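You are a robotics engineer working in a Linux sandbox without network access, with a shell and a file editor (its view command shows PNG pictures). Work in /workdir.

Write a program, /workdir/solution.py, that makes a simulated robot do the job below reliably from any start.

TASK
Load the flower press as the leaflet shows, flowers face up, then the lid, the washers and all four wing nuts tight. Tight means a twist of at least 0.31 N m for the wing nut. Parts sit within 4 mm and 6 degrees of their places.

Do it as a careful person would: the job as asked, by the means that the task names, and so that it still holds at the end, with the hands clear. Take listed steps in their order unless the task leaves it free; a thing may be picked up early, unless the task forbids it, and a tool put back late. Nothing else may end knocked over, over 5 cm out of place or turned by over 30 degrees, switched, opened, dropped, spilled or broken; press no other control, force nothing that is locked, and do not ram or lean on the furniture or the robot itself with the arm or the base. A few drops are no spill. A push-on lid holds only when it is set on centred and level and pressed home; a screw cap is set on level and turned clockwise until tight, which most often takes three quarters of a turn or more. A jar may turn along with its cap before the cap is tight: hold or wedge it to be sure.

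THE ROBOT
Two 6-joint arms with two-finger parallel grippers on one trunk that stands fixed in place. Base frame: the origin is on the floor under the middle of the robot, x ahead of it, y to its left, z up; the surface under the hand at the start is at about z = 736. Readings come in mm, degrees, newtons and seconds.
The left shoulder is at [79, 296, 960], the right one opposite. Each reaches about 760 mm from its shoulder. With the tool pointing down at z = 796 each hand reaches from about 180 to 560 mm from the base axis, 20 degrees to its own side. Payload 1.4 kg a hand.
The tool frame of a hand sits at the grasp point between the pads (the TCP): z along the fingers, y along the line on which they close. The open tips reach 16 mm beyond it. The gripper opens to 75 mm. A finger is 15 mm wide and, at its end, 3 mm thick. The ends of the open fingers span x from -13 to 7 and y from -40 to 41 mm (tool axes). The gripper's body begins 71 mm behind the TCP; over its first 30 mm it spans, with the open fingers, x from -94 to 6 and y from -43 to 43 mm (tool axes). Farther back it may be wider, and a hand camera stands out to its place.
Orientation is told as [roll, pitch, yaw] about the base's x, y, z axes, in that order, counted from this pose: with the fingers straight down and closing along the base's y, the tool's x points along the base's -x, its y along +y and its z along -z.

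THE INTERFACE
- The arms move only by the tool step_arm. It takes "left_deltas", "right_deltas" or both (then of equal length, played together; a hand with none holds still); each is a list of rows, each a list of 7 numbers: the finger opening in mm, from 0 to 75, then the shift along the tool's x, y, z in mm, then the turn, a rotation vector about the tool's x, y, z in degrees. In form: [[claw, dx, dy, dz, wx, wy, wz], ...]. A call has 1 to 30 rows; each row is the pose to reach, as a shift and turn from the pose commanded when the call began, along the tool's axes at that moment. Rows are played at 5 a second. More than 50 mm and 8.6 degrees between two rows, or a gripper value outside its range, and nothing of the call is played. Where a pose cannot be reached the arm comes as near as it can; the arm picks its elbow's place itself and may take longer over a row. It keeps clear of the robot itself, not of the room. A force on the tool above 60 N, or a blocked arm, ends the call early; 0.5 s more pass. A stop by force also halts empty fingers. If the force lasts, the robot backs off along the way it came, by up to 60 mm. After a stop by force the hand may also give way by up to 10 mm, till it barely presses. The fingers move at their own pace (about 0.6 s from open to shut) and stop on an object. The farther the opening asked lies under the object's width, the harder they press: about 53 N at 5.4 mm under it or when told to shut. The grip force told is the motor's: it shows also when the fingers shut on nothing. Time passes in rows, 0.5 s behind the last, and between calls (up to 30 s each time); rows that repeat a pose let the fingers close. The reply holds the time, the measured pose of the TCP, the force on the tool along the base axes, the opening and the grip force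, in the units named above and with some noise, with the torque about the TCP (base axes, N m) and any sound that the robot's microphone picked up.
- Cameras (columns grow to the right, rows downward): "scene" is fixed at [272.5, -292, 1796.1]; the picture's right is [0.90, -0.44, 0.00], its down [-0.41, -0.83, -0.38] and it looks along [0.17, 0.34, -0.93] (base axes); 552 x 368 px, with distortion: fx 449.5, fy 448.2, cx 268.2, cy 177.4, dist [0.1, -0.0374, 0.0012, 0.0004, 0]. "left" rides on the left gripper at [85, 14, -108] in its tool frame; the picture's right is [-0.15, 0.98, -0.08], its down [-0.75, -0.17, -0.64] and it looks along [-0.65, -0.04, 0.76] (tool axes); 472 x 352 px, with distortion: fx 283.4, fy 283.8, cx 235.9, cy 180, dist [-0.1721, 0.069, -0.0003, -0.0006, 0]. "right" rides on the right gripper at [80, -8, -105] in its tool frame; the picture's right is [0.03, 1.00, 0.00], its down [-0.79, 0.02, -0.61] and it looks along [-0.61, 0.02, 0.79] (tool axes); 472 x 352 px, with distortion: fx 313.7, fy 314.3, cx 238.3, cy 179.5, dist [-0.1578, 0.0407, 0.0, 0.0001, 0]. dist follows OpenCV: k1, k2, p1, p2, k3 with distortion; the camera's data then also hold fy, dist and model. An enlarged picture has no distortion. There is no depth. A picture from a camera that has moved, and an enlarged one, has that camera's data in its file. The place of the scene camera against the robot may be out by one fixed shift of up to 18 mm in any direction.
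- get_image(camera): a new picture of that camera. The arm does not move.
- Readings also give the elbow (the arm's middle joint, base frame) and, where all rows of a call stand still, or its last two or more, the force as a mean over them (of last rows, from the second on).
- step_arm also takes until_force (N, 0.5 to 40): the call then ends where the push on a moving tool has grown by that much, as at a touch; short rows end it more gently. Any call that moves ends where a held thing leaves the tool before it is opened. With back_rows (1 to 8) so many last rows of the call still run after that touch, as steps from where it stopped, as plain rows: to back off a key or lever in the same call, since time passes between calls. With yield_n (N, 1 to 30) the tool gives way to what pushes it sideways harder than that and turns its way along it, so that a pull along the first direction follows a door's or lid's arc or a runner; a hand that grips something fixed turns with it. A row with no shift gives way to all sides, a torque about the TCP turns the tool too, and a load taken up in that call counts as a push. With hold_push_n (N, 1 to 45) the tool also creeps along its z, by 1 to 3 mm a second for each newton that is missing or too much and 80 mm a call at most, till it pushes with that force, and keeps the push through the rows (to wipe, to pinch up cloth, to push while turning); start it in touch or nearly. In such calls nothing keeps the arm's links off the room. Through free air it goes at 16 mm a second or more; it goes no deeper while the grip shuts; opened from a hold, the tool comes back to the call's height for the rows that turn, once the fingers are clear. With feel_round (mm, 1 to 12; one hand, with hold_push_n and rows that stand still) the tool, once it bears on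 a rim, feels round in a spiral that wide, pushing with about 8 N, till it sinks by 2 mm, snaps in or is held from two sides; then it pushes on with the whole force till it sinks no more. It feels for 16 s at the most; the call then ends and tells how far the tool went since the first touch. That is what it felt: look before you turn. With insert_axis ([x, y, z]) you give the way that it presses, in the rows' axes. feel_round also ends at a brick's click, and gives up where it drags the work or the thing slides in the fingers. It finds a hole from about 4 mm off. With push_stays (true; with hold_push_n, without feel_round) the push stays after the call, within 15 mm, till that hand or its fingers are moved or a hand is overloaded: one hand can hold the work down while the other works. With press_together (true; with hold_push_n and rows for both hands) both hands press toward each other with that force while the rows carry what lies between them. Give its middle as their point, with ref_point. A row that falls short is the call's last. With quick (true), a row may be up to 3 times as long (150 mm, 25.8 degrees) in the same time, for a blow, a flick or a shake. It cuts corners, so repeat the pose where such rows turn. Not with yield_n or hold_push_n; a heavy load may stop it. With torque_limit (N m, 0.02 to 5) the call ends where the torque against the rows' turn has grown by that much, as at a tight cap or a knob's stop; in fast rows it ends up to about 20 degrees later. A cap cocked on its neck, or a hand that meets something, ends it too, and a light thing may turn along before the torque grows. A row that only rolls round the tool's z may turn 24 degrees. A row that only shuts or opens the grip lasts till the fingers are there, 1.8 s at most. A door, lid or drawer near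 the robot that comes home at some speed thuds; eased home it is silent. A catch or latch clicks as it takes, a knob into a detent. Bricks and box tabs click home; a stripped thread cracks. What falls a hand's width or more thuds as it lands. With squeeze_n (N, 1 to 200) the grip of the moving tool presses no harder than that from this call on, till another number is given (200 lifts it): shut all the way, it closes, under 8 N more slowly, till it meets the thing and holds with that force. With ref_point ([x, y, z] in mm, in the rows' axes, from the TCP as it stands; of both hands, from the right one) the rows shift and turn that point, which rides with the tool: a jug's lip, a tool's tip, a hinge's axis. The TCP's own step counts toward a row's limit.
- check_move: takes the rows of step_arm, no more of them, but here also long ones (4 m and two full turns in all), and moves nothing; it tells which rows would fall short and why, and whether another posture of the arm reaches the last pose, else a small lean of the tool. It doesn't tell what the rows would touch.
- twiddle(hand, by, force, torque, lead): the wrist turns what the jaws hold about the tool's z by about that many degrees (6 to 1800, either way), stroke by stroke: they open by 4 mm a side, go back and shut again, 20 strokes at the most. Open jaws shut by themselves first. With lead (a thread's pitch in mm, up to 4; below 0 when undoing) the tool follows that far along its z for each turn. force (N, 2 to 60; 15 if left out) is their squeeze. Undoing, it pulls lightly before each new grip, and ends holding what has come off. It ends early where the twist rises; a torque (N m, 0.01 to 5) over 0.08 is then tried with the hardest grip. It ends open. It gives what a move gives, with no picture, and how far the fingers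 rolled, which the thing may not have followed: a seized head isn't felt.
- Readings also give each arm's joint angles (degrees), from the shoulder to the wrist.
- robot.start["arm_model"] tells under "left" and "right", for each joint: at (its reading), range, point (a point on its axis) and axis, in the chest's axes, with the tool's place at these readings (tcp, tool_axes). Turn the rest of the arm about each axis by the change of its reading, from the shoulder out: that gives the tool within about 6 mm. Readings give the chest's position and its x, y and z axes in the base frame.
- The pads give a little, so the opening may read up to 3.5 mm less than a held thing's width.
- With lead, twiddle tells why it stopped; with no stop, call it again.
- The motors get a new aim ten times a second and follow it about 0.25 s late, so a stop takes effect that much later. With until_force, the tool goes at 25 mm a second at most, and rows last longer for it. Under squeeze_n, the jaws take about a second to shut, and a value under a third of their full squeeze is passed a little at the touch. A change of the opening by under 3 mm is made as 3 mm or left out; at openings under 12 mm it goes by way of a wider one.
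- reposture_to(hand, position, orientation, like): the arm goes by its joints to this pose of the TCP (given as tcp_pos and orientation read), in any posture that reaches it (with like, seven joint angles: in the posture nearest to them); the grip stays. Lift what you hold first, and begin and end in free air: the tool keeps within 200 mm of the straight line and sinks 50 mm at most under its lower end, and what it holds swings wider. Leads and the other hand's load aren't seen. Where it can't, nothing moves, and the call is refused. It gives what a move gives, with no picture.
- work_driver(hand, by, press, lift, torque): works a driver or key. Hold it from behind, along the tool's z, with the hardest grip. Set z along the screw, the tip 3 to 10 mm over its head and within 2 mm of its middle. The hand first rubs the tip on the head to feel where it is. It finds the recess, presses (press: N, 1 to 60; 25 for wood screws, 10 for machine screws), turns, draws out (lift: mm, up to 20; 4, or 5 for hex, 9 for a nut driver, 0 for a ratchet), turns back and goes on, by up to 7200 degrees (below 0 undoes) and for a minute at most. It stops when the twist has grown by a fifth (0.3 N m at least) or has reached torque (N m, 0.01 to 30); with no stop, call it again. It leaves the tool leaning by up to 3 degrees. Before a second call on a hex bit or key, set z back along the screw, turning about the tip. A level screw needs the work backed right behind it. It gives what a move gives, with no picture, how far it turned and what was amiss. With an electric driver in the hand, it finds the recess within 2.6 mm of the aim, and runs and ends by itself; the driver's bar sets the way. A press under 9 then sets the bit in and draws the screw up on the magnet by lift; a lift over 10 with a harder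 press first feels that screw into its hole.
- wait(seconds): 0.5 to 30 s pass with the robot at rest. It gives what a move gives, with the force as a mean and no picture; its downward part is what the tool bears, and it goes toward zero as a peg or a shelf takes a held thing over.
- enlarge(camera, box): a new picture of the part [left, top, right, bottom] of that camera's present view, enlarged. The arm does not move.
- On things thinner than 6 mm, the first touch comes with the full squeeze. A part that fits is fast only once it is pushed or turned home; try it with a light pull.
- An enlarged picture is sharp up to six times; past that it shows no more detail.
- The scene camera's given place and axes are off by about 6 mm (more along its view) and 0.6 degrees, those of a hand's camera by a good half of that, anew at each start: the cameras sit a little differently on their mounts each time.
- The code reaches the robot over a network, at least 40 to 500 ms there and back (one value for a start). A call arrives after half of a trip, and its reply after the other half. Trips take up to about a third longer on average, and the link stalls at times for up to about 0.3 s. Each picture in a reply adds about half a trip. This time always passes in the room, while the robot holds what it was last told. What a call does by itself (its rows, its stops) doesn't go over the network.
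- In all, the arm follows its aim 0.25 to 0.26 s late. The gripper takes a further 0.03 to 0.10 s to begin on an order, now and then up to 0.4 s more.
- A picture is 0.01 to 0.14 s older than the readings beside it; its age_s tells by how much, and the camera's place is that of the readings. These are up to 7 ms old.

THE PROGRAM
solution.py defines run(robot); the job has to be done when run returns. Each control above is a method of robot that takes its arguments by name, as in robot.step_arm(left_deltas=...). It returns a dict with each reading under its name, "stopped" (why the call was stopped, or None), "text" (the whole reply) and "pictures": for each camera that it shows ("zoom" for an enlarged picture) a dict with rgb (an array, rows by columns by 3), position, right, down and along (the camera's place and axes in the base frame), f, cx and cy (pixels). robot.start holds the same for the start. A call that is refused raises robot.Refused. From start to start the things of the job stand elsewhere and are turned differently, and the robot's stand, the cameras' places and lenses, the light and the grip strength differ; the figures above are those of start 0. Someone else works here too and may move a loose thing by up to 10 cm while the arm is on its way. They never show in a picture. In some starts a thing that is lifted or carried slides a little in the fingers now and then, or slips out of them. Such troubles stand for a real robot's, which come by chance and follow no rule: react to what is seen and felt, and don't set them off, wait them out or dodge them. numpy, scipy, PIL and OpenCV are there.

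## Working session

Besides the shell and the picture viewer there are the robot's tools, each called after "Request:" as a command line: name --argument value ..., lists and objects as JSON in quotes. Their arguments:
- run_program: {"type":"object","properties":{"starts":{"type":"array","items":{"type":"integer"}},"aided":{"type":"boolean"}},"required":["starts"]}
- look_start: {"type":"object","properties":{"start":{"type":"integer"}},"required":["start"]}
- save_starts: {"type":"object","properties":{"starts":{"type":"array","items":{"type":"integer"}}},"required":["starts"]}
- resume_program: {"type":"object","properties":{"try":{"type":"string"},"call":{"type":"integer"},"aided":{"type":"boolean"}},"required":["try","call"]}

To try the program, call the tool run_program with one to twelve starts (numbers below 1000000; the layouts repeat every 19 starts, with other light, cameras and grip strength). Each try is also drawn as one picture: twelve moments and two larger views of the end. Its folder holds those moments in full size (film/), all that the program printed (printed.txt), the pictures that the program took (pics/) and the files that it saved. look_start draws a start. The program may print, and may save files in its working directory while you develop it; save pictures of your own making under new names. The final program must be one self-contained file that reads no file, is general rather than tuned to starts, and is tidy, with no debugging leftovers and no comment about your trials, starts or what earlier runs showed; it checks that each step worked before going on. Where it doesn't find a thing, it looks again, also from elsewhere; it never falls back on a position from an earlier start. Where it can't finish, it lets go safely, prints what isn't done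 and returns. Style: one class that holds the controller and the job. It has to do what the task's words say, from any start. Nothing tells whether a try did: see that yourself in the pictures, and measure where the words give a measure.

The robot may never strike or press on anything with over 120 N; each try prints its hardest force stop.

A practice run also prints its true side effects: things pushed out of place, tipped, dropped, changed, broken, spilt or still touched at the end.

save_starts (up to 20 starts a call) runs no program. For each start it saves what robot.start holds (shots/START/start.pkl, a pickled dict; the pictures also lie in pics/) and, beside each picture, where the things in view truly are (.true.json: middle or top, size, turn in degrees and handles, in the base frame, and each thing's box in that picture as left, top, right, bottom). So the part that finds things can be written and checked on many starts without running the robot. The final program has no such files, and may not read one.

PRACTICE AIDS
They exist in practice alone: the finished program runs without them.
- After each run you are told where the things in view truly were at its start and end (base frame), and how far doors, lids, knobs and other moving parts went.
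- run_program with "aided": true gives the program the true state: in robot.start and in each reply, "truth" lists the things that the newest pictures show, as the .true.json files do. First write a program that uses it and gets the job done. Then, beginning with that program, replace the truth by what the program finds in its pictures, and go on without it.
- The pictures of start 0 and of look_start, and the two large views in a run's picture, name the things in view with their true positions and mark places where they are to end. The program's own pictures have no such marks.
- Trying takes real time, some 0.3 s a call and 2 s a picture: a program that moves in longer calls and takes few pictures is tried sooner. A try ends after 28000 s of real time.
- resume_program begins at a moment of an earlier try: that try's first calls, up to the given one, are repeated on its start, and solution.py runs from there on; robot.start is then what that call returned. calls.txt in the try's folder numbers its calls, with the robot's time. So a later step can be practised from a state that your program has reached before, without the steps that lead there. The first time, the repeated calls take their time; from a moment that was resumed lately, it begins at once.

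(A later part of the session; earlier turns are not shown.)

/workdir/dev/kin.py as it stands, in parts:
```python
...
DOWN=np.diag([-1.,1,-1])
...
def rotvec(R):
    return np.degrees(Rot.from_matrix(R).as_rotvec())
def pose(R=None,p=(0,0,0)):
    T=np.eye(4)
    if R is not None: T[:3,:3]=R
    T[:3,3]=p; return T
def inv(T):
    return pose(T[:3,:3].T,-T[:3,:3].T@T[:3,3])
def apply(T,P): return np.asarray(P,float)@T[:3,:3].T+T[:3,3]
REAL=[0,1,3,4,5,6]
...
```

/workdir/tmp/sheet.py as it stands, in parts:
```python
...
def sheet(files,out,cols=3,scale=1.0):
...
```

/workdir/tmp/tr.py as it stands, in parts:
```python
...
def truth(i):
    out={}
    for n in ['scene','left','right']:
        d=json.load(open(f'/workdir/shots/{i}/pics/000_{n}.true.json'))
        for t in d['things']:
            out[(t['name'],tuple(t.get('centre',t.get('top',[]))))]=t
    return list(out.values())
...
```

Request:
run_program --starts '[0,4,18]' --aided true

```text
start 0: the program ran to its end; ended at 482 s after 289 calls; force stops 0; side effects: none; picture: runs/005_start0/film.png
truly, at the start (base frame, mm): flower press base middle [547.0, 99.0, 772.0], turned 51.0 degrees; spacer card middle [609.0, 291.0, 751.0], turned -102.0 degrees; daisy blotter middle [679.0, 271.0, 751.0], turned 69.0 degrees; spacer card middle [457.0, 327.0, 751.0], turned 71.0 degrees; pansy blotter middle [636.0, 433.0, 751.0], turned -86.0 degrees; spacer card middle [560.0, 447.0, 751.0], turned 87.0 degrees; fern blotter middle [717.0, 417.0, 751.0], turned 83.0 degrees; spacer card middle [535.0, 310.0, 751.0], turned -102.0 degrees; flower press lid middle [602.0, -122.0, 767.0], turned -94.0 degrees; thick washer middle [534.0, -56.0, 752.0], turned -92.0 degrees;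 thick washer middle [532.0, -107.0, 752.0], turned 79.0 degrees; thick washer middle [529.0, -166.0, 752.0], turned -96.0 degrees; thick washer middle [525.0, -224.0, 752.0], turned -68.0 degrees; wing nut middle [404.0, -6.0, 742.0], turned 14.0 degrees; wing nut middle [448.0, -288.0, 742.0], turned 86.0 degrees; wing nut middle [386.0, -202.0, 741.0], turned -60.0 degrees
truly, at the end (base frame, mm): flower press base middle [547.0, 99.0, 772.0], turned 51.0 degrees; spacer card middle [609.0, 291.0, 751.0], turned -102.0 degrees; daisy blotter middle [679.0, 271.0, 751.0], turned 69.0 degrees; spacer card middle [457.0, 327.0, 751.0], turned 71.0 degrees; pansy blotter middle [636.0, 433.0, 751.0], turned -86.0 degrees; spacer card middle [560.0, 447.0, 751.0], turned 87.0 degrees; fern blotter middle [717.0, 417.0, 751.0], turned 83.0 degrees; spacer card middle [535.0, 310.0, 751.0], turned -102.0 degrees; flower press lid middle [602.0, -122.0, 767.0], turned -94.0 degrees; thick washer middle [534.0, -56.0, 752.0], turned -92.0 degrees; thick washer middle [532.0, -107.0, 752.0], turned 79.0 degrees; thick washer middle [529.0, -166.0, 752.0], turned -96.0 degrees; thick washer middle [525.0, -224.0, 752.0], turned -68.0 degrees; wing nut middle [404.0, -6.0, 742.0], turned 14.0 degrees; wing nut middle [448.0, -288.0, 742.0], turned 86.0 degrees; wing nut middle [386.0, -202.0, 741.0], turned -60.0 degrees

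start 4: the program ran to its end; ended at 486 s after 289 calls; force stops 0; side effects: none; picture: runs/005_start4/film.png
truly, at the start (base frame, mm): flower press base middle [517.0, 9.0, 781.0], turned 95.0 degrees; spacer card middle [440.0, 213.0, 759.0], turned -104.0 degrees; daisy blotter middle [650.0, 171.0, 759.0], turned -87.0 degrees; spacer card middle [578.0, 187.0, 759.0], turned 86.0 degrees; pansy blotter middle [603.0, 325.0, 759.0], turned -109.0 degrees; spacer card middle [529.0, 335.0, 759.0], turned 69.0 degrees; fern blotter middle [672.0, 310.0, 759.0], turned 78.0 degrees; spacer card middle [510.0, 200.0, 759.0], turned 81.0 degrees; flower press lid middle [575.0, -191.0, 777.0], turned -20.0 degrees; thick washer middle [506.0, -137.0, 760.0], turned -99.0 degrees; thick washer middle [503.0, -251.0, 760.0], turned 86.0 degrees; thick washer middle [501.0, -301.0, 760.0], turned -86.0 degrees; wing nut middle [383.0, -85.0, 750.0], turned 32.0 degrees; wing nut middle [355.0, -382.0, 750.0], turned 25.0 degrees; wing nut middle [357.0, -229.0, 750.0], turned -117.0 degrees; wing nut middle [413.0, -298.0, 757.0], turned -174.0 degrees
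truly, at the end (base frame, mm): flower press base middle [517.0, 9.0, 781.0], turned 95.0 degrees; spacer card middle [440.0, 213.0, 759.0], turned -104.0 degrees; spacer card middle [578.0, 187.0, 759.0], turned 86.0 degrees; pansy blotter middle [603.0, 325.0, 759.0], turned -109.0 degrees; spacer card middle [529.0, 335.0, 759.0], turned 69.0 degrees; fern blotter middle [672.0, 310.0, 759.0], turned 78.0 degrees; spacer card middle [510.0, 200.0, 759.0], turned 81.0 degrees; flower press lid middle [575.0, -191.0, 777.0], turned -20.0 degrees; thick washer middle [501.0, -301.0, 760.0], turned -86.0 degrees; wing nut middle [355.0, -382.0, 750.0], turned 25.0 degrees; iron middle [358.0, 801.0, 964.0], turned -94.0 degrees

start 18: the program ran to its end; ended at 513 s after 289 calls; force stops 0; side effects: none; picture: runs/005_start18/film.png
truly, at the start (base frame, mm): flower press base middle [517.0, 114.0, 782.0], turned -98.0 degrees; spacer card middle [425.0, 285.0, 763.0], turned 96.0 degrees; daisy blotter middle [476.0, 429.0, 763.0], turned 98.0 degrees; spacer card middle [630.0, 313.0, 763.0], turned 101.0 degrees; fern blotter middle [566.0, 303.0, 763.0], turned -80.0 degrees; spacer card middle [487.0, 293.0, 763.0], turned -81.0 degrees; pansy blotter middle [542.0, 435.0, 763.0], turned -82.0 degrees; spacer card middle [611.0, 446.0, 763.0], turned 102.0 degrees; flower press lid middle [563.0, -76.0, 777.0], turned 59.0 degrees; thick washer middle [514.0, -27.0, 761.0], turned -95.0 degrees; thick washer middle [512.0, -146.0, 761.0], turned -77.0 degrees; thick washer middle [513.0, -198.0, 761.0], turned -81.0 degrees; wing nut middle [354.0, -18.0, 755.0], turned -144.0 degrees; wing nut middle [437.0, -102.0, 759.0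], turned 109.0 degrees; wing nut middle [422.0, -253.0, 755.0], turned 177.0 degrees; wing nut middle [430.0, -188.0, 759.0], turned 117.0 degrees
truly, at the end (base frame, mm): flower press base middle [517.0, 114.0, 782.0], turned -98.0 degrees; spacer card middle [425.0, 285.0, 763.0], turned 96.0 degrees; daisy blotter middle [476.0, 429.0, 763.0], turned 98.0 degrees; spacer card middle [630.0, 313.0, 763.0], turned 101.0 degrees; fern blotter middle [566.0, 303.0, 763.0], turned -80.0 degrees; spacer card middle [487.0, 293.0, 763.0], turned -81.0 degrees; pansy blotter middle [542.0, 435.0, 763.0], turned -82.0 degrees; spacer card middle [611.0, 446.0, 763.0], turned 102.0 degrees; flower press lid middle [563.0, -76.0, 777.0], turned 59.0 degrees; thick washer middle [514.0, -27.0, 761.0], turned -95.0 degrees; thick washer middle [512.0, -146.0, 761.0], turned -77.0 degrees; thick washer middle [513.0, -198.0, 761.0], turned -81.0 degrees; wing nut middle [354.0, -18.0, 755.0], turned -144.0 degrees; wing nut middle [437.0, -102.0, 759.0], turned 109.0 degrees; wing nut middle [422.0, -253.0, 755.0], turned 177.0 degrees; wing nut middle [430.0, -188.0, 759.0], turned 117.0 degrees
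```

```bash
cd /workdir; cat > dev/vis.py <<'E'
import numpy as np, cv2, pickle
from kin import *
np.set_printoptions(precision=2,suppress=True,linewidth=200)
def readpose(st,h):
    return pose(Rot.from_euler('xyz',st[h+'_orientation'],degrees=True).as_matrix()@DOWN,st[h+'_tcp_pos'])
class View:
    def __init__(s,p):
        s.rgb=p['rgb']; s.f=p['f']; s.c=np.array([p['cx'],p['cy']])
        s.T=pose(Rot.from_matrix(np.array([p['right'],p['down'],p['along']]).T).as_matrix(),p['position']); s.T0=s.T.copy()
        s.K=np.array([[s.f,0,s.c[0]],[0,s.f,s.c[1]],[0,0,1]])
    def proj(s,P):
        d=(np.asarray(P,float)-s.T[:3,3])@s.T[:3,:3]
        return d[...,:2]/d[...,2:]*s.f+s.c
    def ray(s,u):
        u=(np.asarray(u,float)-s.c)/s.f
        return np.concatenate([u,np.ones(u.shape[:-1]+(1,))],-1)@s.T[:3,:3].T
    def hit(s,u,z):
        r=s.ray(u); return s.T[:3,3]+r*((z-s.T[2,3])/r[...,2:])
    def ortho(s,z,x1,y1,res,w,h,img=None):
        A=np.array([[0,-res,x1],[-res,0,y1],[0,0,z]],float); A[:,2]-=s.T[:3,3]
        H=s.K@s.T[:3,:3].T@A
        o=cv2.warpPerspective(s.rgb if img is None else img,H,(w,h),flags=cv2.INTER_LINEAR|cv2.WARP_INVERSE_MAP)
        yy,xx=np.mgrid[:h,:w]; o[H[2,0]*xx+H[2,1]*yy+H[2,2]<=0]=0
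        return o
def load(run):
    L=pickle.load(open(f'/workdir/runs/{run}/log.pkl','rb')); V=[]
    for l in L:
        if l['name']=='enlarge':
            v=View(l['pictures']['zoom']); v.cam=l['kw']['camera']; v.st=l['state']; v.truth=l.get('truth'); v.cmd=l['cmd']; v.n=l['n']
            if v.cam!='scene': v.q=np.array(v.st[v.cam+'_joint angles'])[REAL]; v.tool=readpose(v.st,v.cam)
            V.append(v)
    return L,V
E
cat > tmp/a.py <<'E'
import sys; sys.path[:0]=['dev','tmp']
from vis import *; from sheet import sheet
ims=[]
for run,z in (('005_start0',736),('005_start4',744),('005_start18',747)):
    L,V=load(run)
    for k in (0,12,15,60):
        v=V[k]; o=v.ortho(z+5,800,550,2.2,450,300)[...,::-1].copy()
        for t in L[0]['truth']:
            c=t['centre']; p=v.hit(v.proj(c),z+5); cv2.circle(o,(int((550-p[1])/2.2),int((800-p[0])/2.2)),2,(0,0,255),-1)
        ims.append(o)
    print([ (inv(v.tool)@v.T)[:3,3] for v in V[10:14]])
sheet(ims,'tmp/s.png',4)
E
python3 tmp/a.py
```

```text
[array([  80.48,   -8.2 , -106.19]), array([  80.67,   -8.51, -106.02]), array([  80.8 ,   -8.3 , -105.71]), array([  80.62,   -8.49, -105.95])]
[array([  87.42,   -4.38, -107.06]), array([  87.22,   -4.54, -107.32]), array([  86.95,   -4.84, -107.22]), array([  87.18,   -4.61, -107.24])]
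[array([  78.28,   -8.45, -107.19]), array([  78.52,   -8.6 , -106.64]), array([  78.32,   -8.37, -107.15]), array([  78.37,   -8.38, -107.  ])]
```

View /workdir/tmp/s.png

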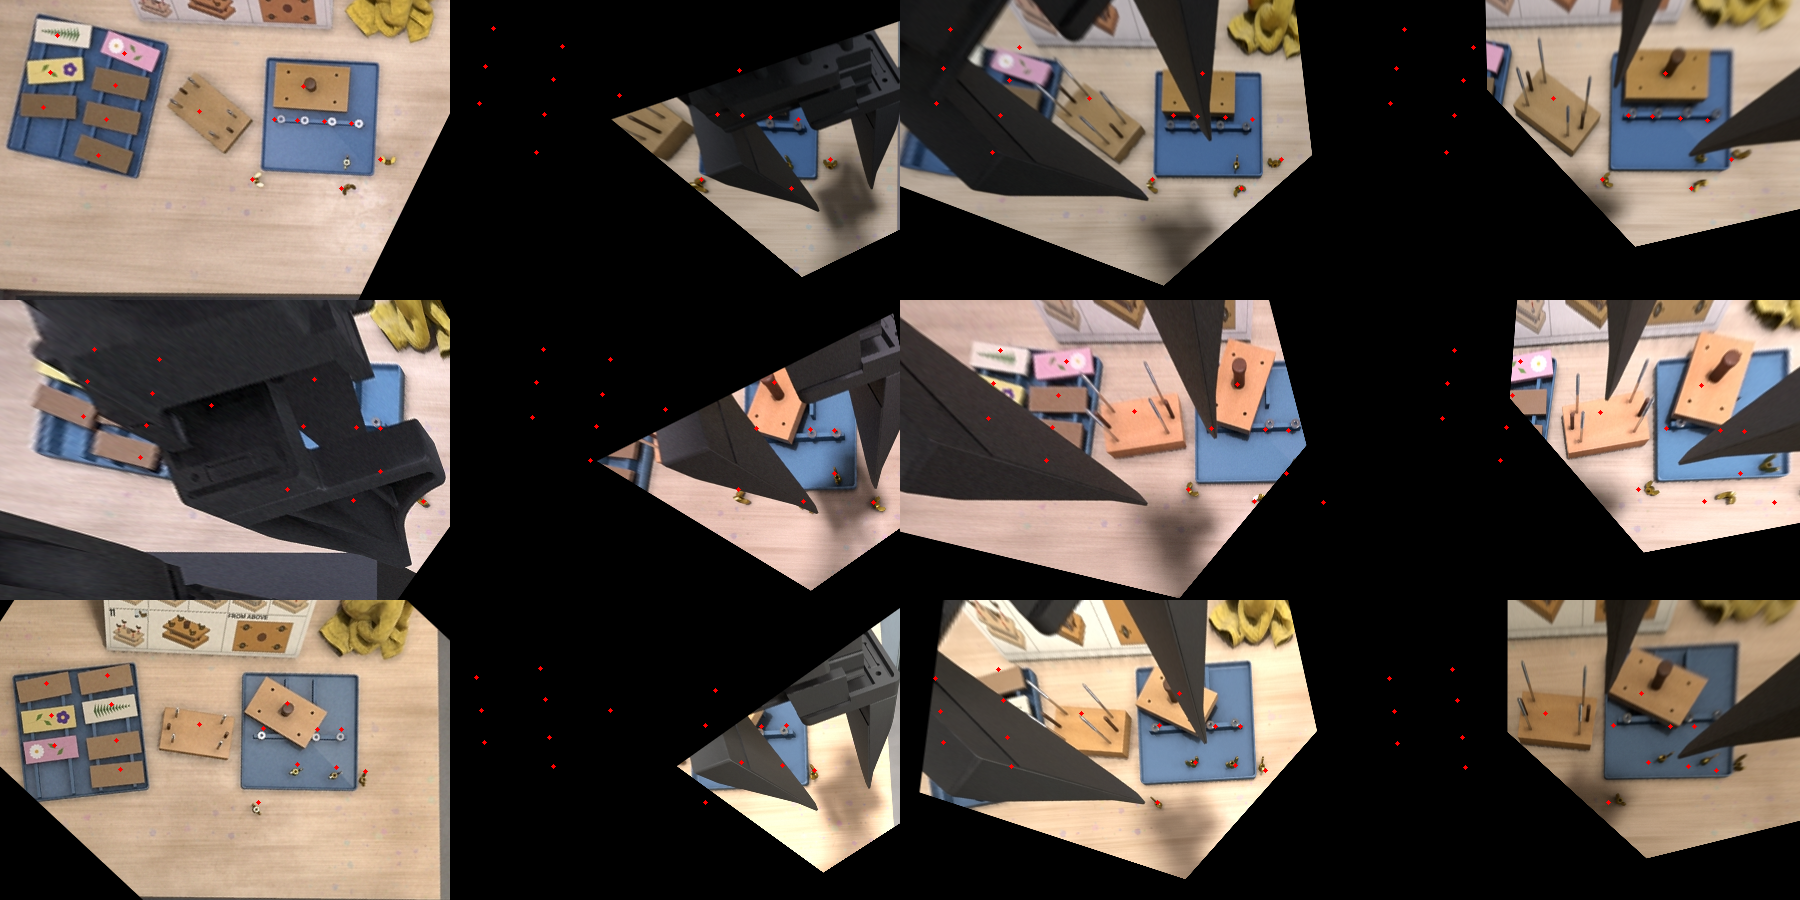

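```bash
cd /workdir; cat > tmp/a.py <<'E'
import sys; sys.path[:0]=['dev','tmp']
from vis import *; from sheet import sheet
ims=[]
for run,z in (('005_start0',736),('005_start18',747)):
    L,V=load(run)
    for k in (11,15,17):
        v=V[k]; o=v.ortho(z,480,50,0.9,450,350)[...,::-1].astype(np.float32)
        l=np.log(o+10); d=cv2.GaussianBlur(l,(0,0),1.0)-cv2.GaussianBlur(l,(0,0),5)
        m=d.mean(2,keepdims=True)
        ims.append(np.clip(128+m*3000+(d-m)*5000,0,255).astype(np.uint8))
sheet(ims,'tmp/s.png',3)
E
python3 tmp/a.py
```

```text
(no output)
```

View /workdir/tmp/s.png

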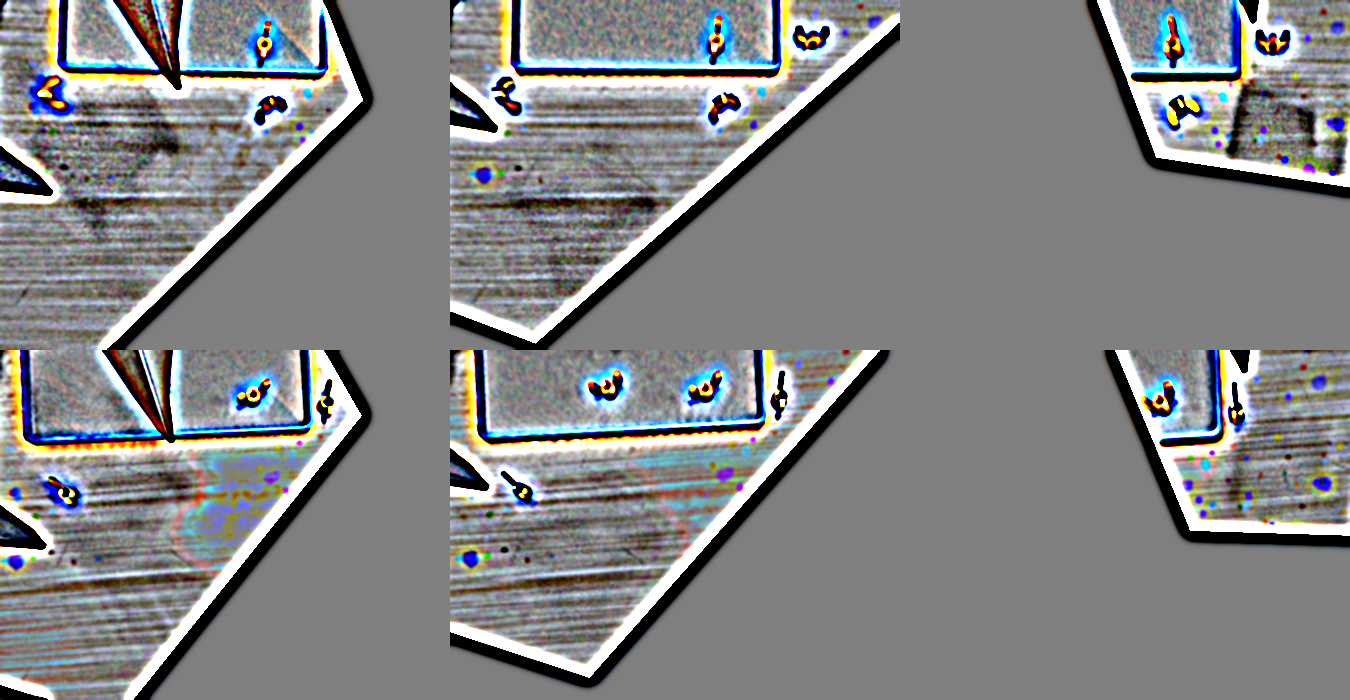

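```bash
cd /workdir; cat > tmp/fit1.py <<'E'
import sys; sys.path[:0]=['dev','tmp']
from vis import *; from scipy.optimize import least_squares
def outline(t):
    s=np.array(t['size'])/2
    if t['name']=='thick washer':
        a=np.linspace(0,6.283,32); P=np.array([[s[0]*np.cos(x),s[0]*np.sin(x),z] for x in a for z in(-s[2],s[2])])
    elif 'blotter' in t['name'] and 'tray' not in t['name'] or 'card' in t['name']:
        P=np.array([[i,j,k] for i in(-1,1) for j in(-1,1) for k in(-1,1)])*s
    else: return None
    return P@rot([0,0,t['yaw']]).T+t['centre']
def grav(K,q):
    T,A,P=K.fk(q,True)
    ms=[(1,1.4,(P[1]+P[2])/2),(2,1.0,(P[2]+P[3])/2),(3,.45,(P[3]+P[4])/2),(4,.4,P[5]),(5,.6,apply(T,[-35,0,-95]))]
    return np.array([sum(m*np.cross(c-P[i],[0,0,-9.81e-3])@A[i] for j,m,c in ms if j>=i) for i in range(6)])
if __name__=='__main__':
 for run in ('005_start0','005_start4','005_start18'):
  L,V=load(run)
  for h in('right','left'):
    K=Kin(L[0]['arm_model'][h],np.array([0,0,960.]))
    W=[v for v in V if v.cam==h]
    Ms=[inv(K.fk(v.q))@v.T0 for v in W]
    M=pose(Rot.from_matrix([m[:3,:3] for m in Ms]).mean().as_matrix(),np.mean([m[:3,3] for m in Ms],0))
    print(run,h,'mount sd',np.std([m[:3,3] for m in Ms],0),np.std([rotvec(M[:3,:3].T@m[:3,:3]) for m in Ms],0))
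    for v in W:
        v.g=grav(K,v.q)
        v.obs=[(outline(t),np.array(t['box'],float)) for t in v.truth if 'box' in t and outline(t) is not None] 
    if h=='right' and run=='005_start0': print(W[3].truth[:2])
    def res(x,mode):
        r=[]
        for v in W:
            q=v.q+x[:6]+(x[12:18]*v.g if mode else 0)
            v.T=K.fk(q)@M@pose(rot(x[6:9]),x[9:12])
            for P,b in v.obs:
                u=v.proj(P); r.append(np.r_[u.min(0),u.max(0)]-b-x[18:22])
        return np.r_[np.concatenate(r),x[6:9]/.3,x[9:12]/3,x[:6]/5,x[12:18]/5]
    for mode in (0,1):
        o=least_squares(res,np.zeros(22),args=(mode,),loss='soft_l1',max_nfev=25)
        o=least_squares(res,o.x,args=(mode,),loss='cauchy',max_nfev=25)
        print('  ',mode,o.x[:6],o.x[6:12],o.x[12:18],len(o.fun),np.percentile(abs(o.fun),[50,75]))
E
python3 tmp/fit1.py
```

```text
005_start0 right mount sd [0.16 0.19 0.22] [0.04 0.05 0.05]
[{'name': 'flower press base', 'centre': [547.0, 99.0, 772.0], 'size': [159.0, 95.0, 73.0], 'yaw': 51.0, 'tilt': 0, 'foot_top_z': [736.0, 809.0]}, {'name': 'spacer card', 'centre': [609.0, 291.0, 751.0], 'size': [119.0, 50.0, 4.0], 'yaw': -102.0, 'tilt': 0, 'foot_top_z': [749.0, 753.0]}]Traceback (most recent call last):
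  File "/workdir/tmp/fit1.py", line 37, in <module>
    o=least_squares(res,np.zeros(22),args=(mode,),loss='soft_l1',max_nfev=25)
    return func(*args, **kwargs)
    vector_fun = VectorFunction(
        fun_wrapped,
    ...<6 lines>...
        workers=workers
    )
    self._update_fun()
    ~~~~~~~~~~~~~~~~^^
    self.f = self.fun_wrapped(xp_copy(self.x))
             ~~~~~~~~~~~~~~~~^^^^^^^^^^^^^^^^^
    return np.atleast_1d(self.fun(x))
                         ~~~~~~~~^^^
    return self.f(x, *self.args, **self.kwargs)
           ~~~~~~^^^^^^^^^^^^^^^^^^^^^^^^^^^^^^
  File "/workdir/tmp/fit1.py", line 35, in res
    return np.r_[np.concatenate(r),x[6:9]/.3,x[9:12]/3,x[:6]/5,x[12:18]/5]
                 ~~~~~~~~~~~~~~^^^
ValueError: need at least one array to concatenate
```

```bash
cd /workdir; cat > tmp/sfm.py <<'E'
import sys,time; sys.path[:0]=['dev','tmp']
from vis import *; from fit1 import grav
from scipy.optimize import least_squares
import scipy.sparse as sp, scipy.sparse.linalg as spl
X1,Y1,RES,W,H=760,620,1.0,1100,560
def prep(run):
    L,V=load(run); K={h:Kin(L[0]['arm_model'][h],np.array([0,0,960.])) for h in('right','left')}; M={}
    for h in K:
        Wv=[v for v in V if v.cam==h]
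        Ms=[inv(K[h].fk(v.q))@v.T0 for v in Wv]
        M[h]=pose(Rot.from_matrix([m[:3,:3] for m in Ms]).mean().as_matrix(),np.mean([m[:3,3] for m in Ms],0))
        med=np.percentile([v.rgb.max(2)[:350,:470] for v in Wv],80,axis=0)
        m=cv2.erode((med>135).astype(np.uint8),np.ones((9,9)))
        for v in Wv:
            v.free=np.zeros(v.rgb.shape[:2],np.uint8); v.free[2:350,2:470]=m[2:,2:]*255
            v.q=K[h].ik(v.T0@inv(M[h]),v.q)[0]; v.g=grav(K[h],v.q)
            v.qc=K[h].ik(v.cmd[h],v.q)[0]
    return L,[v for v in V if v.cam!='scene'],K,M
def coarse(V,K,M,z):
    sift=cv2.SIFT_create(400,contrastThreshold=0.015); F=[]
    for v in V:
        o=v.ortho(z+12,X1,Y1,RES,W,H); m=v.ortho(z+12,X1,Y1,RES,W,H,v.free)
        yy,xx=np.mgrid[:H,:W]; m[np.hypot(X1-yy-v.T[0,3],Y1-xx-v.T[1,3])>400]=0
        m=cv2.erode(m,np.ones((15,15)))
        g=o[...,0]; kp=sift.detect(g,m)
        for k in kp: k.angle=0
        kp=list({k.pt:k for k in kp}.values())
        kp,d=sift.compute(g,kp)
        P=np.array([[X1-k.pt[1],Y1-k.pt[0],z+12] for k in kp]).reshape(-1,3)
        F.append((P,v.proj(P),d))
    bf=cv2.BFMatcher(); I=[];J=[];A=[];B=[]
    for i in range(len(V)):
        for j in range(i):
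            if len(F[i][0])<5 or len(F[j][0])<5: continue
            for a,b in bf.knnMatch(F[i][2],F[j][2],k=2):
                if a.distance<0.6*b.distance and np.linalg.norm(F[i][0][a.queryIdx]-F[j][0][a.trainIdx])<70:
                    I.append(i);J.append(j);A.append(np.r_[(F[i][1][a.queryIdx]-V[i].c)/V[i].f,1]);B.append(np.r_[(F[j][1][a.trainIdx]-V[j].c)/V[j].f,1])
    I,J,A,B=map(np.array,(I,J,A,B))
    def res(x):
        for v in V: v.T=K[v.cam].fk(v.q+(x[:6] if v.cam=='right' else x[6:12]))@M[v.cam]
        T=np.array([v.T for v in V])
        def hit(I,A):
            r=np.einsum('nij,nj->ni',T[I,:3,:3],A); return (T[I,:3,3]+r*((z+10-T[I,2,3])/r[:,2])[:,None])[:,:2]
        return np.r_[(hit(I,A)-hit(J,B)).ravel(),x]
    o=least_squares(res,np.zeros(12),loss='soft_l1',f_scale=3,max_nfev=20); res(o.x)
    print('coarse',len(I),o.x,np.percentile(abs(o.fun),[50,75]))
def texture(v,z):
    o=v.ortho(z,X1,Y1,RES,W,H).astype(np.float32); m=v.ortho(z,X1,Y1,RES,W,H,v.free)>250
    yy,xx=np.mgrid[:H,:W]; m&=np.hypot(X1-yy-v.T[0,3],Y1-xx-v.T[1,3])<380
    l=np.log(o+10); rb=l[...,0]-l[...,2]
    m&=(o.min(2)<250)&(o.max(2)>50)
    c=m&(rb>0.08)&(rb<0.6)
    if c.sum()<500: return None
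    ref=np.median(rb[c]); s=cv2.GaussianBlur(rb,(0,0),1.5)
    gl=cv2.GaussianBlur(l.mean(2),(0,0),1); 
    m&=(s>ref-0.25)&(s<ref+0.2)&(abs(gl-cv2.GaussianBlur(gl,(0,0),3))<0.06)
    m=cv2.erode(m.astype(np.uint8),np.ones((9,9))).astype(np.float32)
    def bl(a,s): return cv2.GaussianBlur(a*m,(0,0),s)/(cv2.GaussianBlur(m,(0,0),s)+1e-4)
    y=l.mean(2); c1=l[...,0]-l[...,1]; c2=l[...,2]-l[...,1]
    f=np.dstack([np.clip(bl(y,.7)-bl(y,2.5),-.03,.03),2*(bl(c1,1.2)-bl(c1,5)),1.5*(bl(c2,1.2)-bl(c2,5))])*m[...,None]
    return f.astype(np.float16),m>0
def match(V,z,R,S=20):
    Tx=[texture(v,z) for v in V]; obs=[]
    for cy in range(S+R,H-S-R,30):
        for cx in range(S+R,W-S-R,30):
            ids=[i for i,t in enumerate(Tx) if t is not None and t[1][cy-S:cy+S,cx-S:cx+S].mean()>0.8]
            if len(ids)<2: continue
            P=np.array([X1-cy,Y1-cx,z]); ids.sort(key=lambda i:np.linalg.norm(V[i].T[:3,3]-P))
            for n,j in enumerate(ids):
              for i in set([ids[0],ids[n//2],ids[n-1]]) if n else []:
                a=Tx[i][0][cy-S:cy+S,cx-S:cx+S].astype(np.float32); b=Tx[j][0][cy-S-R:cy+S+R,cx-S-R:cx+S+R].astype(np.float32)
                c=cv2.matchTemplate(b,a,cv2.TM_CCORR_NORMED); y,x=np.unravel_index(c.argmax(),c.shape)
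                if c[y,x]<0.5 or min(y,x)==0 or max(y,x)==2*R: continue
                g=np.array([c[y+1,x]-c[y-1,x],c[y,x+1]-c[y,x-1]])/2
                xy=(c[y+1,x+1]+c[y-1,x-1]-c[y+1,x-1]-c[y-1,x+1])/4
                Hs=-np.array([[c[y+1,x]+c[y-1,x]-2*c[y,x],xy],[xy,c[y,x+1]+c[y,x-1]-2*c[y,x]]],float)
                w,U=np.linalg.eigh(Hs)
                if w[0]<=1e-3: continue
                d=np.linalg.solve(Hs,g)
                if abs(d).max()>1.5: continue
                d+=[y-R,x-R]
                Q=P-np.r_[d,0]
                Wt=(U*np.sqrt(np.minimum(w**1.5*60/(1.02-c[y,x]),60))).T
                obs.append((i,j,np.r_[(V[i].proj(P)-V[i].c)/V[i].f,1],np.r_[(V[j].proj(Q)-V[j].c)/V[j].f,1],Wt))
    return [np.array(a) for a in zip(*obs)]
def hitj(T,A,z):
    r=np.einsum('nij,nj->ni',T[:,:3,:3],A); d=r*((z-T[:,2,3])/r[:,2])[:,None]
    Pm=np.zeros((len(r),2,3)); Pm[:,0,0]=Pm[:,1,1]=1; Pm[:,:,2]=-r[:,:2]/r[:,2:]
    S=np.stack([np.cross(e,d) for e in np.eye(3)],2)*np.pi/180
    return (T[:,:3,3]+d)[:,:2],np.concatenate([Pm,Pm@S],2)
def free_ba(V,obs,z,prior,sd=(3,0.6)):
    I,J,A,B,Wt=obs; n=len(V)
    for it in range(12):
        T=np.array([v.T for v in V]); a,Ja=hitj(T[I],A,z); b,Jb=hitj(T[J],B,z)
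        r=np.einsum('nij,nj->ni',Wt,a-b); k=max(1.5,20/2**it); w=1/np.sqrt(1+(r**2).sum(1)/k**2)
        Jm=np.concatenate([Wt@Ja,-Wt@Jb],2)*w[:,None,None]; cols=np.concatenate([I[:,None]*6+np.arange(6),J[:,None]*6+np.arange(6)],1)
        Js=sp.csr_matrix((Jm.ravel(),np.repeat(cols,2,0).ravel(),np.arange(0,24*len(I)+1,12)),shape=(2*len(I),6*n))
        N0=(Js.T@Js).toarray(); g=Js.T@(r*w[:,None]).ravel()
        pw=np.tile(np.repeat(1/np.array(sd)**2,3),n); e=np.concatenate([np.r_[v.T[:3,3]-p[:3,3],rotvec(v.T[:3,:3]@p[:3,:3].T)] for v,p in zip(V,prior)])
        N=N0+np.diag(pw); d=-np.linalg.solve(N,g+pw*e).reshape(n,6)
        for v,x in zip(V,d): v.T=pose(rot(x[3:])@v.T[:3,:3],v.T[:3,3]+x[:3])
    print('ba',len(I),np.percentile(np.linalg.norm(r,axis=1),[50,75,90]),np.percentile(abs(a-b),[50,75],axis=0).ravel())
    return N0
if __name__=='__main__':
  for run,z in (('005_start0',736),('005_start4',744),('005_start18',747)):
    t=time.time(); L,V,K,M=prep(run); coarse(V,K,M,z); prior=[v.T.copy() for v in V]
    for R in (12,5,3):
        obs=match(V,z,R); N=free_ba(V,obs,z,prior)
    pickle.dump(dict(V=[dict(T=v.T,T0=v.T0,q=v.q,qc=v.qc,g=v.g,cam=v.cam,n=v.n) for v in V],obs=obs,N=N,K=K,M=M,z=z),open(f'tmp/sfm_{run}.pkl','wb'))
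    print(time.time()-t)
E
python3 tmp/sfm.py
```

```text
coarse 9711 [ 1.79  0.4  -2.85  3.29  1.49  3.02 -0.13  1.25 -1.08  1.76 -0.01 -1.69] [3.28 6.26]
ba 6732 [0.51 0.81 1.27] [0.08 0.23 0.15 0.63]
ba 6914 [0.4  0.59 0.83] [0.06 0.18 0.11 0.53]
ba 7176 [0.4  0.58 0.8 ] [0.06 0.17 0.11 0.49]
60.440614461898804
coarse 9341 [ 0.51  1.12 -1.9   0.74 -1.9   1.37 -1.73  0.62 -0.53  2.77  1.07 -2.18] [ 5.05 10.04]
ba 3509 [0.53 0.81 1.25] [0.1  0.24 0.18 0.56]
ba 3969 [0.41 0.61 0.84] [0.07 0.19 0.13 0.47]
ba 4019 [0.4  0.59 0.82] [0.07 0.18 0.12 0.42]
61.100340366363525
coarse 9496 [ 1.41  2.53 -3.32  3.19 -0.18  2.74 -0.55  1.82 -1.39  4.28 -0.28  0.39] [3.45 6.73]
ba 5252 [0.61 0.97 1.53] [0.12 0.27 0.22 0.61]
ba 5394 [0.44 0.65 0.94] [0.08 0.18 0.15 0.45]
ba 5490 [0.41 0.61 0.86] [0.07 0.17 0.13 0.44]
63.476847410202026
```

```bash
cd /workdir; cat > tmp/plot.py <<'E'
import numpy as np,cv2
def plot(series,title='',W=300,H=220,line=False):
    im=np.full((H,W,3),255,np.uint8)
    X=np.concatenate([s[0] for s in series]);Y=np.concatenate([s[1] for s in series])
    x0,x1,y0,y1=X.min(),X.max()+1e-9,Y.min(),Y.max()+1e-9
    f=lambda x,y:(int(30+(x-x0)/(x1-x0)*(W-40)),int(H-20-(y-y0)/(y1-y0)*(H-40)))
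    cv2.line(im,f(x0,0),f(x1,0),(200,200,200));cv2.line(im,f(0,y0),f(0,y1),(200,200,200))
    for s,c in zip(series,[(255,0,0),(0,0,255),(0,160,0),(200,0,200),(0,150,200),(0,0,0)]*9):
        for x,y in zip(*s): cv2.circle(im,f(x,y),2,c,-1)
        if line: cv2.polylines(im,[np.array([f(x,y) for x,y in zip(*s)])],False,c)
    for t,p in (('%.2f'%x0,(25,H-4)),('%.2f'%x1,(W-50,H-4)),('%.2f'%y0,(0,H-20)),('%.2f'%y1,(0,22)),(title,(70,12))): cv2.putText(im,t,p,0,0.4,(0,0,0))
    cv2.rectangle(im,(0,0),(W-1,H-1),(0,0,0)); return im
E
cat > tmp/fit2.py <<'E'
import sys,time; sys.path[:0]=['dev','tmp']
from vis import *; from plot import plot; from sheet import sheet
from sfm import hitj
import scipy.sparse as sp
def fit(D,eps=0.5):
    V,K,M,z=D['V'],D['K'],D['M'],D['z']; I,J,A,B,Wt=D['obs']; n=len(V)
    # params: per arm: off6,comp6,mount6 ; per view eps6
    x=np.zeros(36+6*n); sd=np.r_[np.tile(np.r_[[3]*6,[.5,.5,.5,2,2,2],[3]*3,[.4]*3],2),np.full(6*n,eps)]
    def model(x):
        T=[];G=np.zeros((6*n,len(x)))
        for i,v in enumerate(V):
            o=0 if v['cam']=='right' else 18; k=K[v['cam']]
            q=v['q']+x[o:o+6]+x[o+6:o+12]*v['g']+x[36+6*i:42+6*i]; v['dq']=q-v['q']
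            Tt,Ax,P=k.fk(q,True); C=Tt@M[v['cam']]@pose(rot(x[o+15:o+18]),x[o+12:o+15]); T.append(C); v['tool']=Tt
            Jq=np.vstack([np.radians(np.cross(Ax,C[:3,3]-P)).T,Ax.T]); s=slice(6*i,6*i+6)
            G[s,o:o+6]=Jq; G[s,o+6:o+12]=Jq*v['g']; G[s,36+6*i:42+6*i]=Jq
            G[6*i:6*i+3,o+12:o+15]=C[:3,:3]; G[6*i+3:6*i+6,o+15:o+18]=C[:3,:3]
        return np.array(T),G
    for it in range(10):
        T,G=model(x); a,Ja=hitj(T[I],A,z); b,Jb=hitj(T[J],B,z)
        r=np.einsum('nij,nj->ni',Wt,a-b); k=max(1.5,100/2.5**it); w=1/np.sqrt(1+(r**2).sum(1)/k**2)
        Jm=np.concatenate([Wt@Ja,-Wt@Jb],2)*w[:,None,None]; cols=np.concatenate([I[:,None]*6+np.arange(6),J[:,None]*6+np.arange(6)],1)
        Js=sp.csr_matrix((Jm.ravel(),np.repeat(cols,2,0).ravel(),np.arange(0,24*len(I)+1,12)),shape=(2*len(I),6*n))
        N=G.T@(Js.T@Js).toarray()@G+np.diag(1/sd**2); x-=np.linalg.solve(N,G.T@(Js.T@(r*w[:,None]).ravel())+x/sd**2)
    cnt=np.bincount(np.r_[I,J],minlength=n)
    print(np.percentile(np.linalg.norm(r,axis=1),[50,75,90])); print(x[:18]);print(x[18:36])
    return cnt
if __name__=='__main__':
  ims=[]
  for run in ('005_start0','005_start4','005_start18'):
    D=pickle.load(open(f'tmp/sfm_{run}.pkl','rb')); cnt=fit(D)
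    for h in('right','left'):
        W=[v for v,c in zip(D['V'],cnt) if v['cam']==h and c>60]
        dq=np.array([v['dq'] for v in W]); g=np.array([v['g'] for v in W]); q=np.array([v['q'] for v in W]); lag=np.array([v['qc']-v['q'] for v in W])
        E=np.array([v['tool'][:3,3]-D['K'][h].fk(v['q'])[:3,3] for v in W]); print(h,len(W),E.mean(0),E.std(0),'lag',np.median(abs(lag),0))
        for j in range(6):
            X=g[:,j] if j else q[:,0]; m=lag[:,j]>0
            ims.append(plot([(X[m],dq[m,j]),(X[~m],dq[~m,j])],f'{run} {h} j{j}',290,190))
  sheet(ims,'tmp/s.png',6)
E
python3 tmp/fit2.py
```

```text
[0.39 0.57 0.79]
[ 1.11 -0.54  0.02 -1.2   1.76  3.09  0.    0.01  0.14  0.62 -0.42 -0.14  2.54  3.48 -7.9   0.15 -0.09 -0.13]
[-0.24 -0.34 -0.38  0.17 -0.01 -1.76  0.    0.03  0.11  0.66  0.89  0.08  2.31 -1.5   2.34  0.35 -0.01 -0.06]
right 44 [ 1.29  3.23 -0.4 ] [1.78 2.1  1.53] lag [0.35 1.05 0.8  0.83 0.74 0.65]
left 39 [-0.57  2.44 -0.41] [1.9  1.74 0.72] lag [0.36 1.13 0.69 0.57 0.61 0.68]
[0.37 0.56 0.77]
[ 0.36 -0.14 -0.16 -0.85 -1.51  1.29  0.    0.03  0.1   0.48  0.05 -0.18 -0.96  4.11 10.89 -0.13  0.11  0.08]
[-0.84  0.   -0.34  1.71  0.55 -2.66  0.    0.02  0.07  0.71  0.37  0.04  2.39 -2.31  4.98 -0.17  0.27  0.17]
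right 29 [ 0.34  5.91 -2.54] [3.49 1.74 2.17] lag [0.33 1.06 0.85 0.63 0.63 0.57]
left 35 [-3.81  9.43 -0.41] [3.52 3.52 2.01] lag [0.32 1.12 0.71 0.64 0.73 0.72]
[0.38 0.57 0.81]
[ 0.78 -0.16 -0.77 -0.73 -0.42  2.51  0.   -0.01  0.25  0.75  0.54 -0.04 -0.48 -3.3  -4.43 -0.   -0.1   0.02]
[-1.08  0.47 -2.86  2.4  -0.23 -0.15  0.   -0.02  0.6   0.4   0.66  0.02  2.69 -1.94  0.09  0.01  0.01 -0.12]
right 39 [-0.17  6.25 -0.65] [3.54 2.24 1.3 ] lag [0.3  1.08 0.85 0.56 0.65 0.56]
left 32 [-6.6   7.97  0.01] [2.77 4.8  2.42] lag [0.22 1.2  0.78 0.74 0.56 0.69]
```

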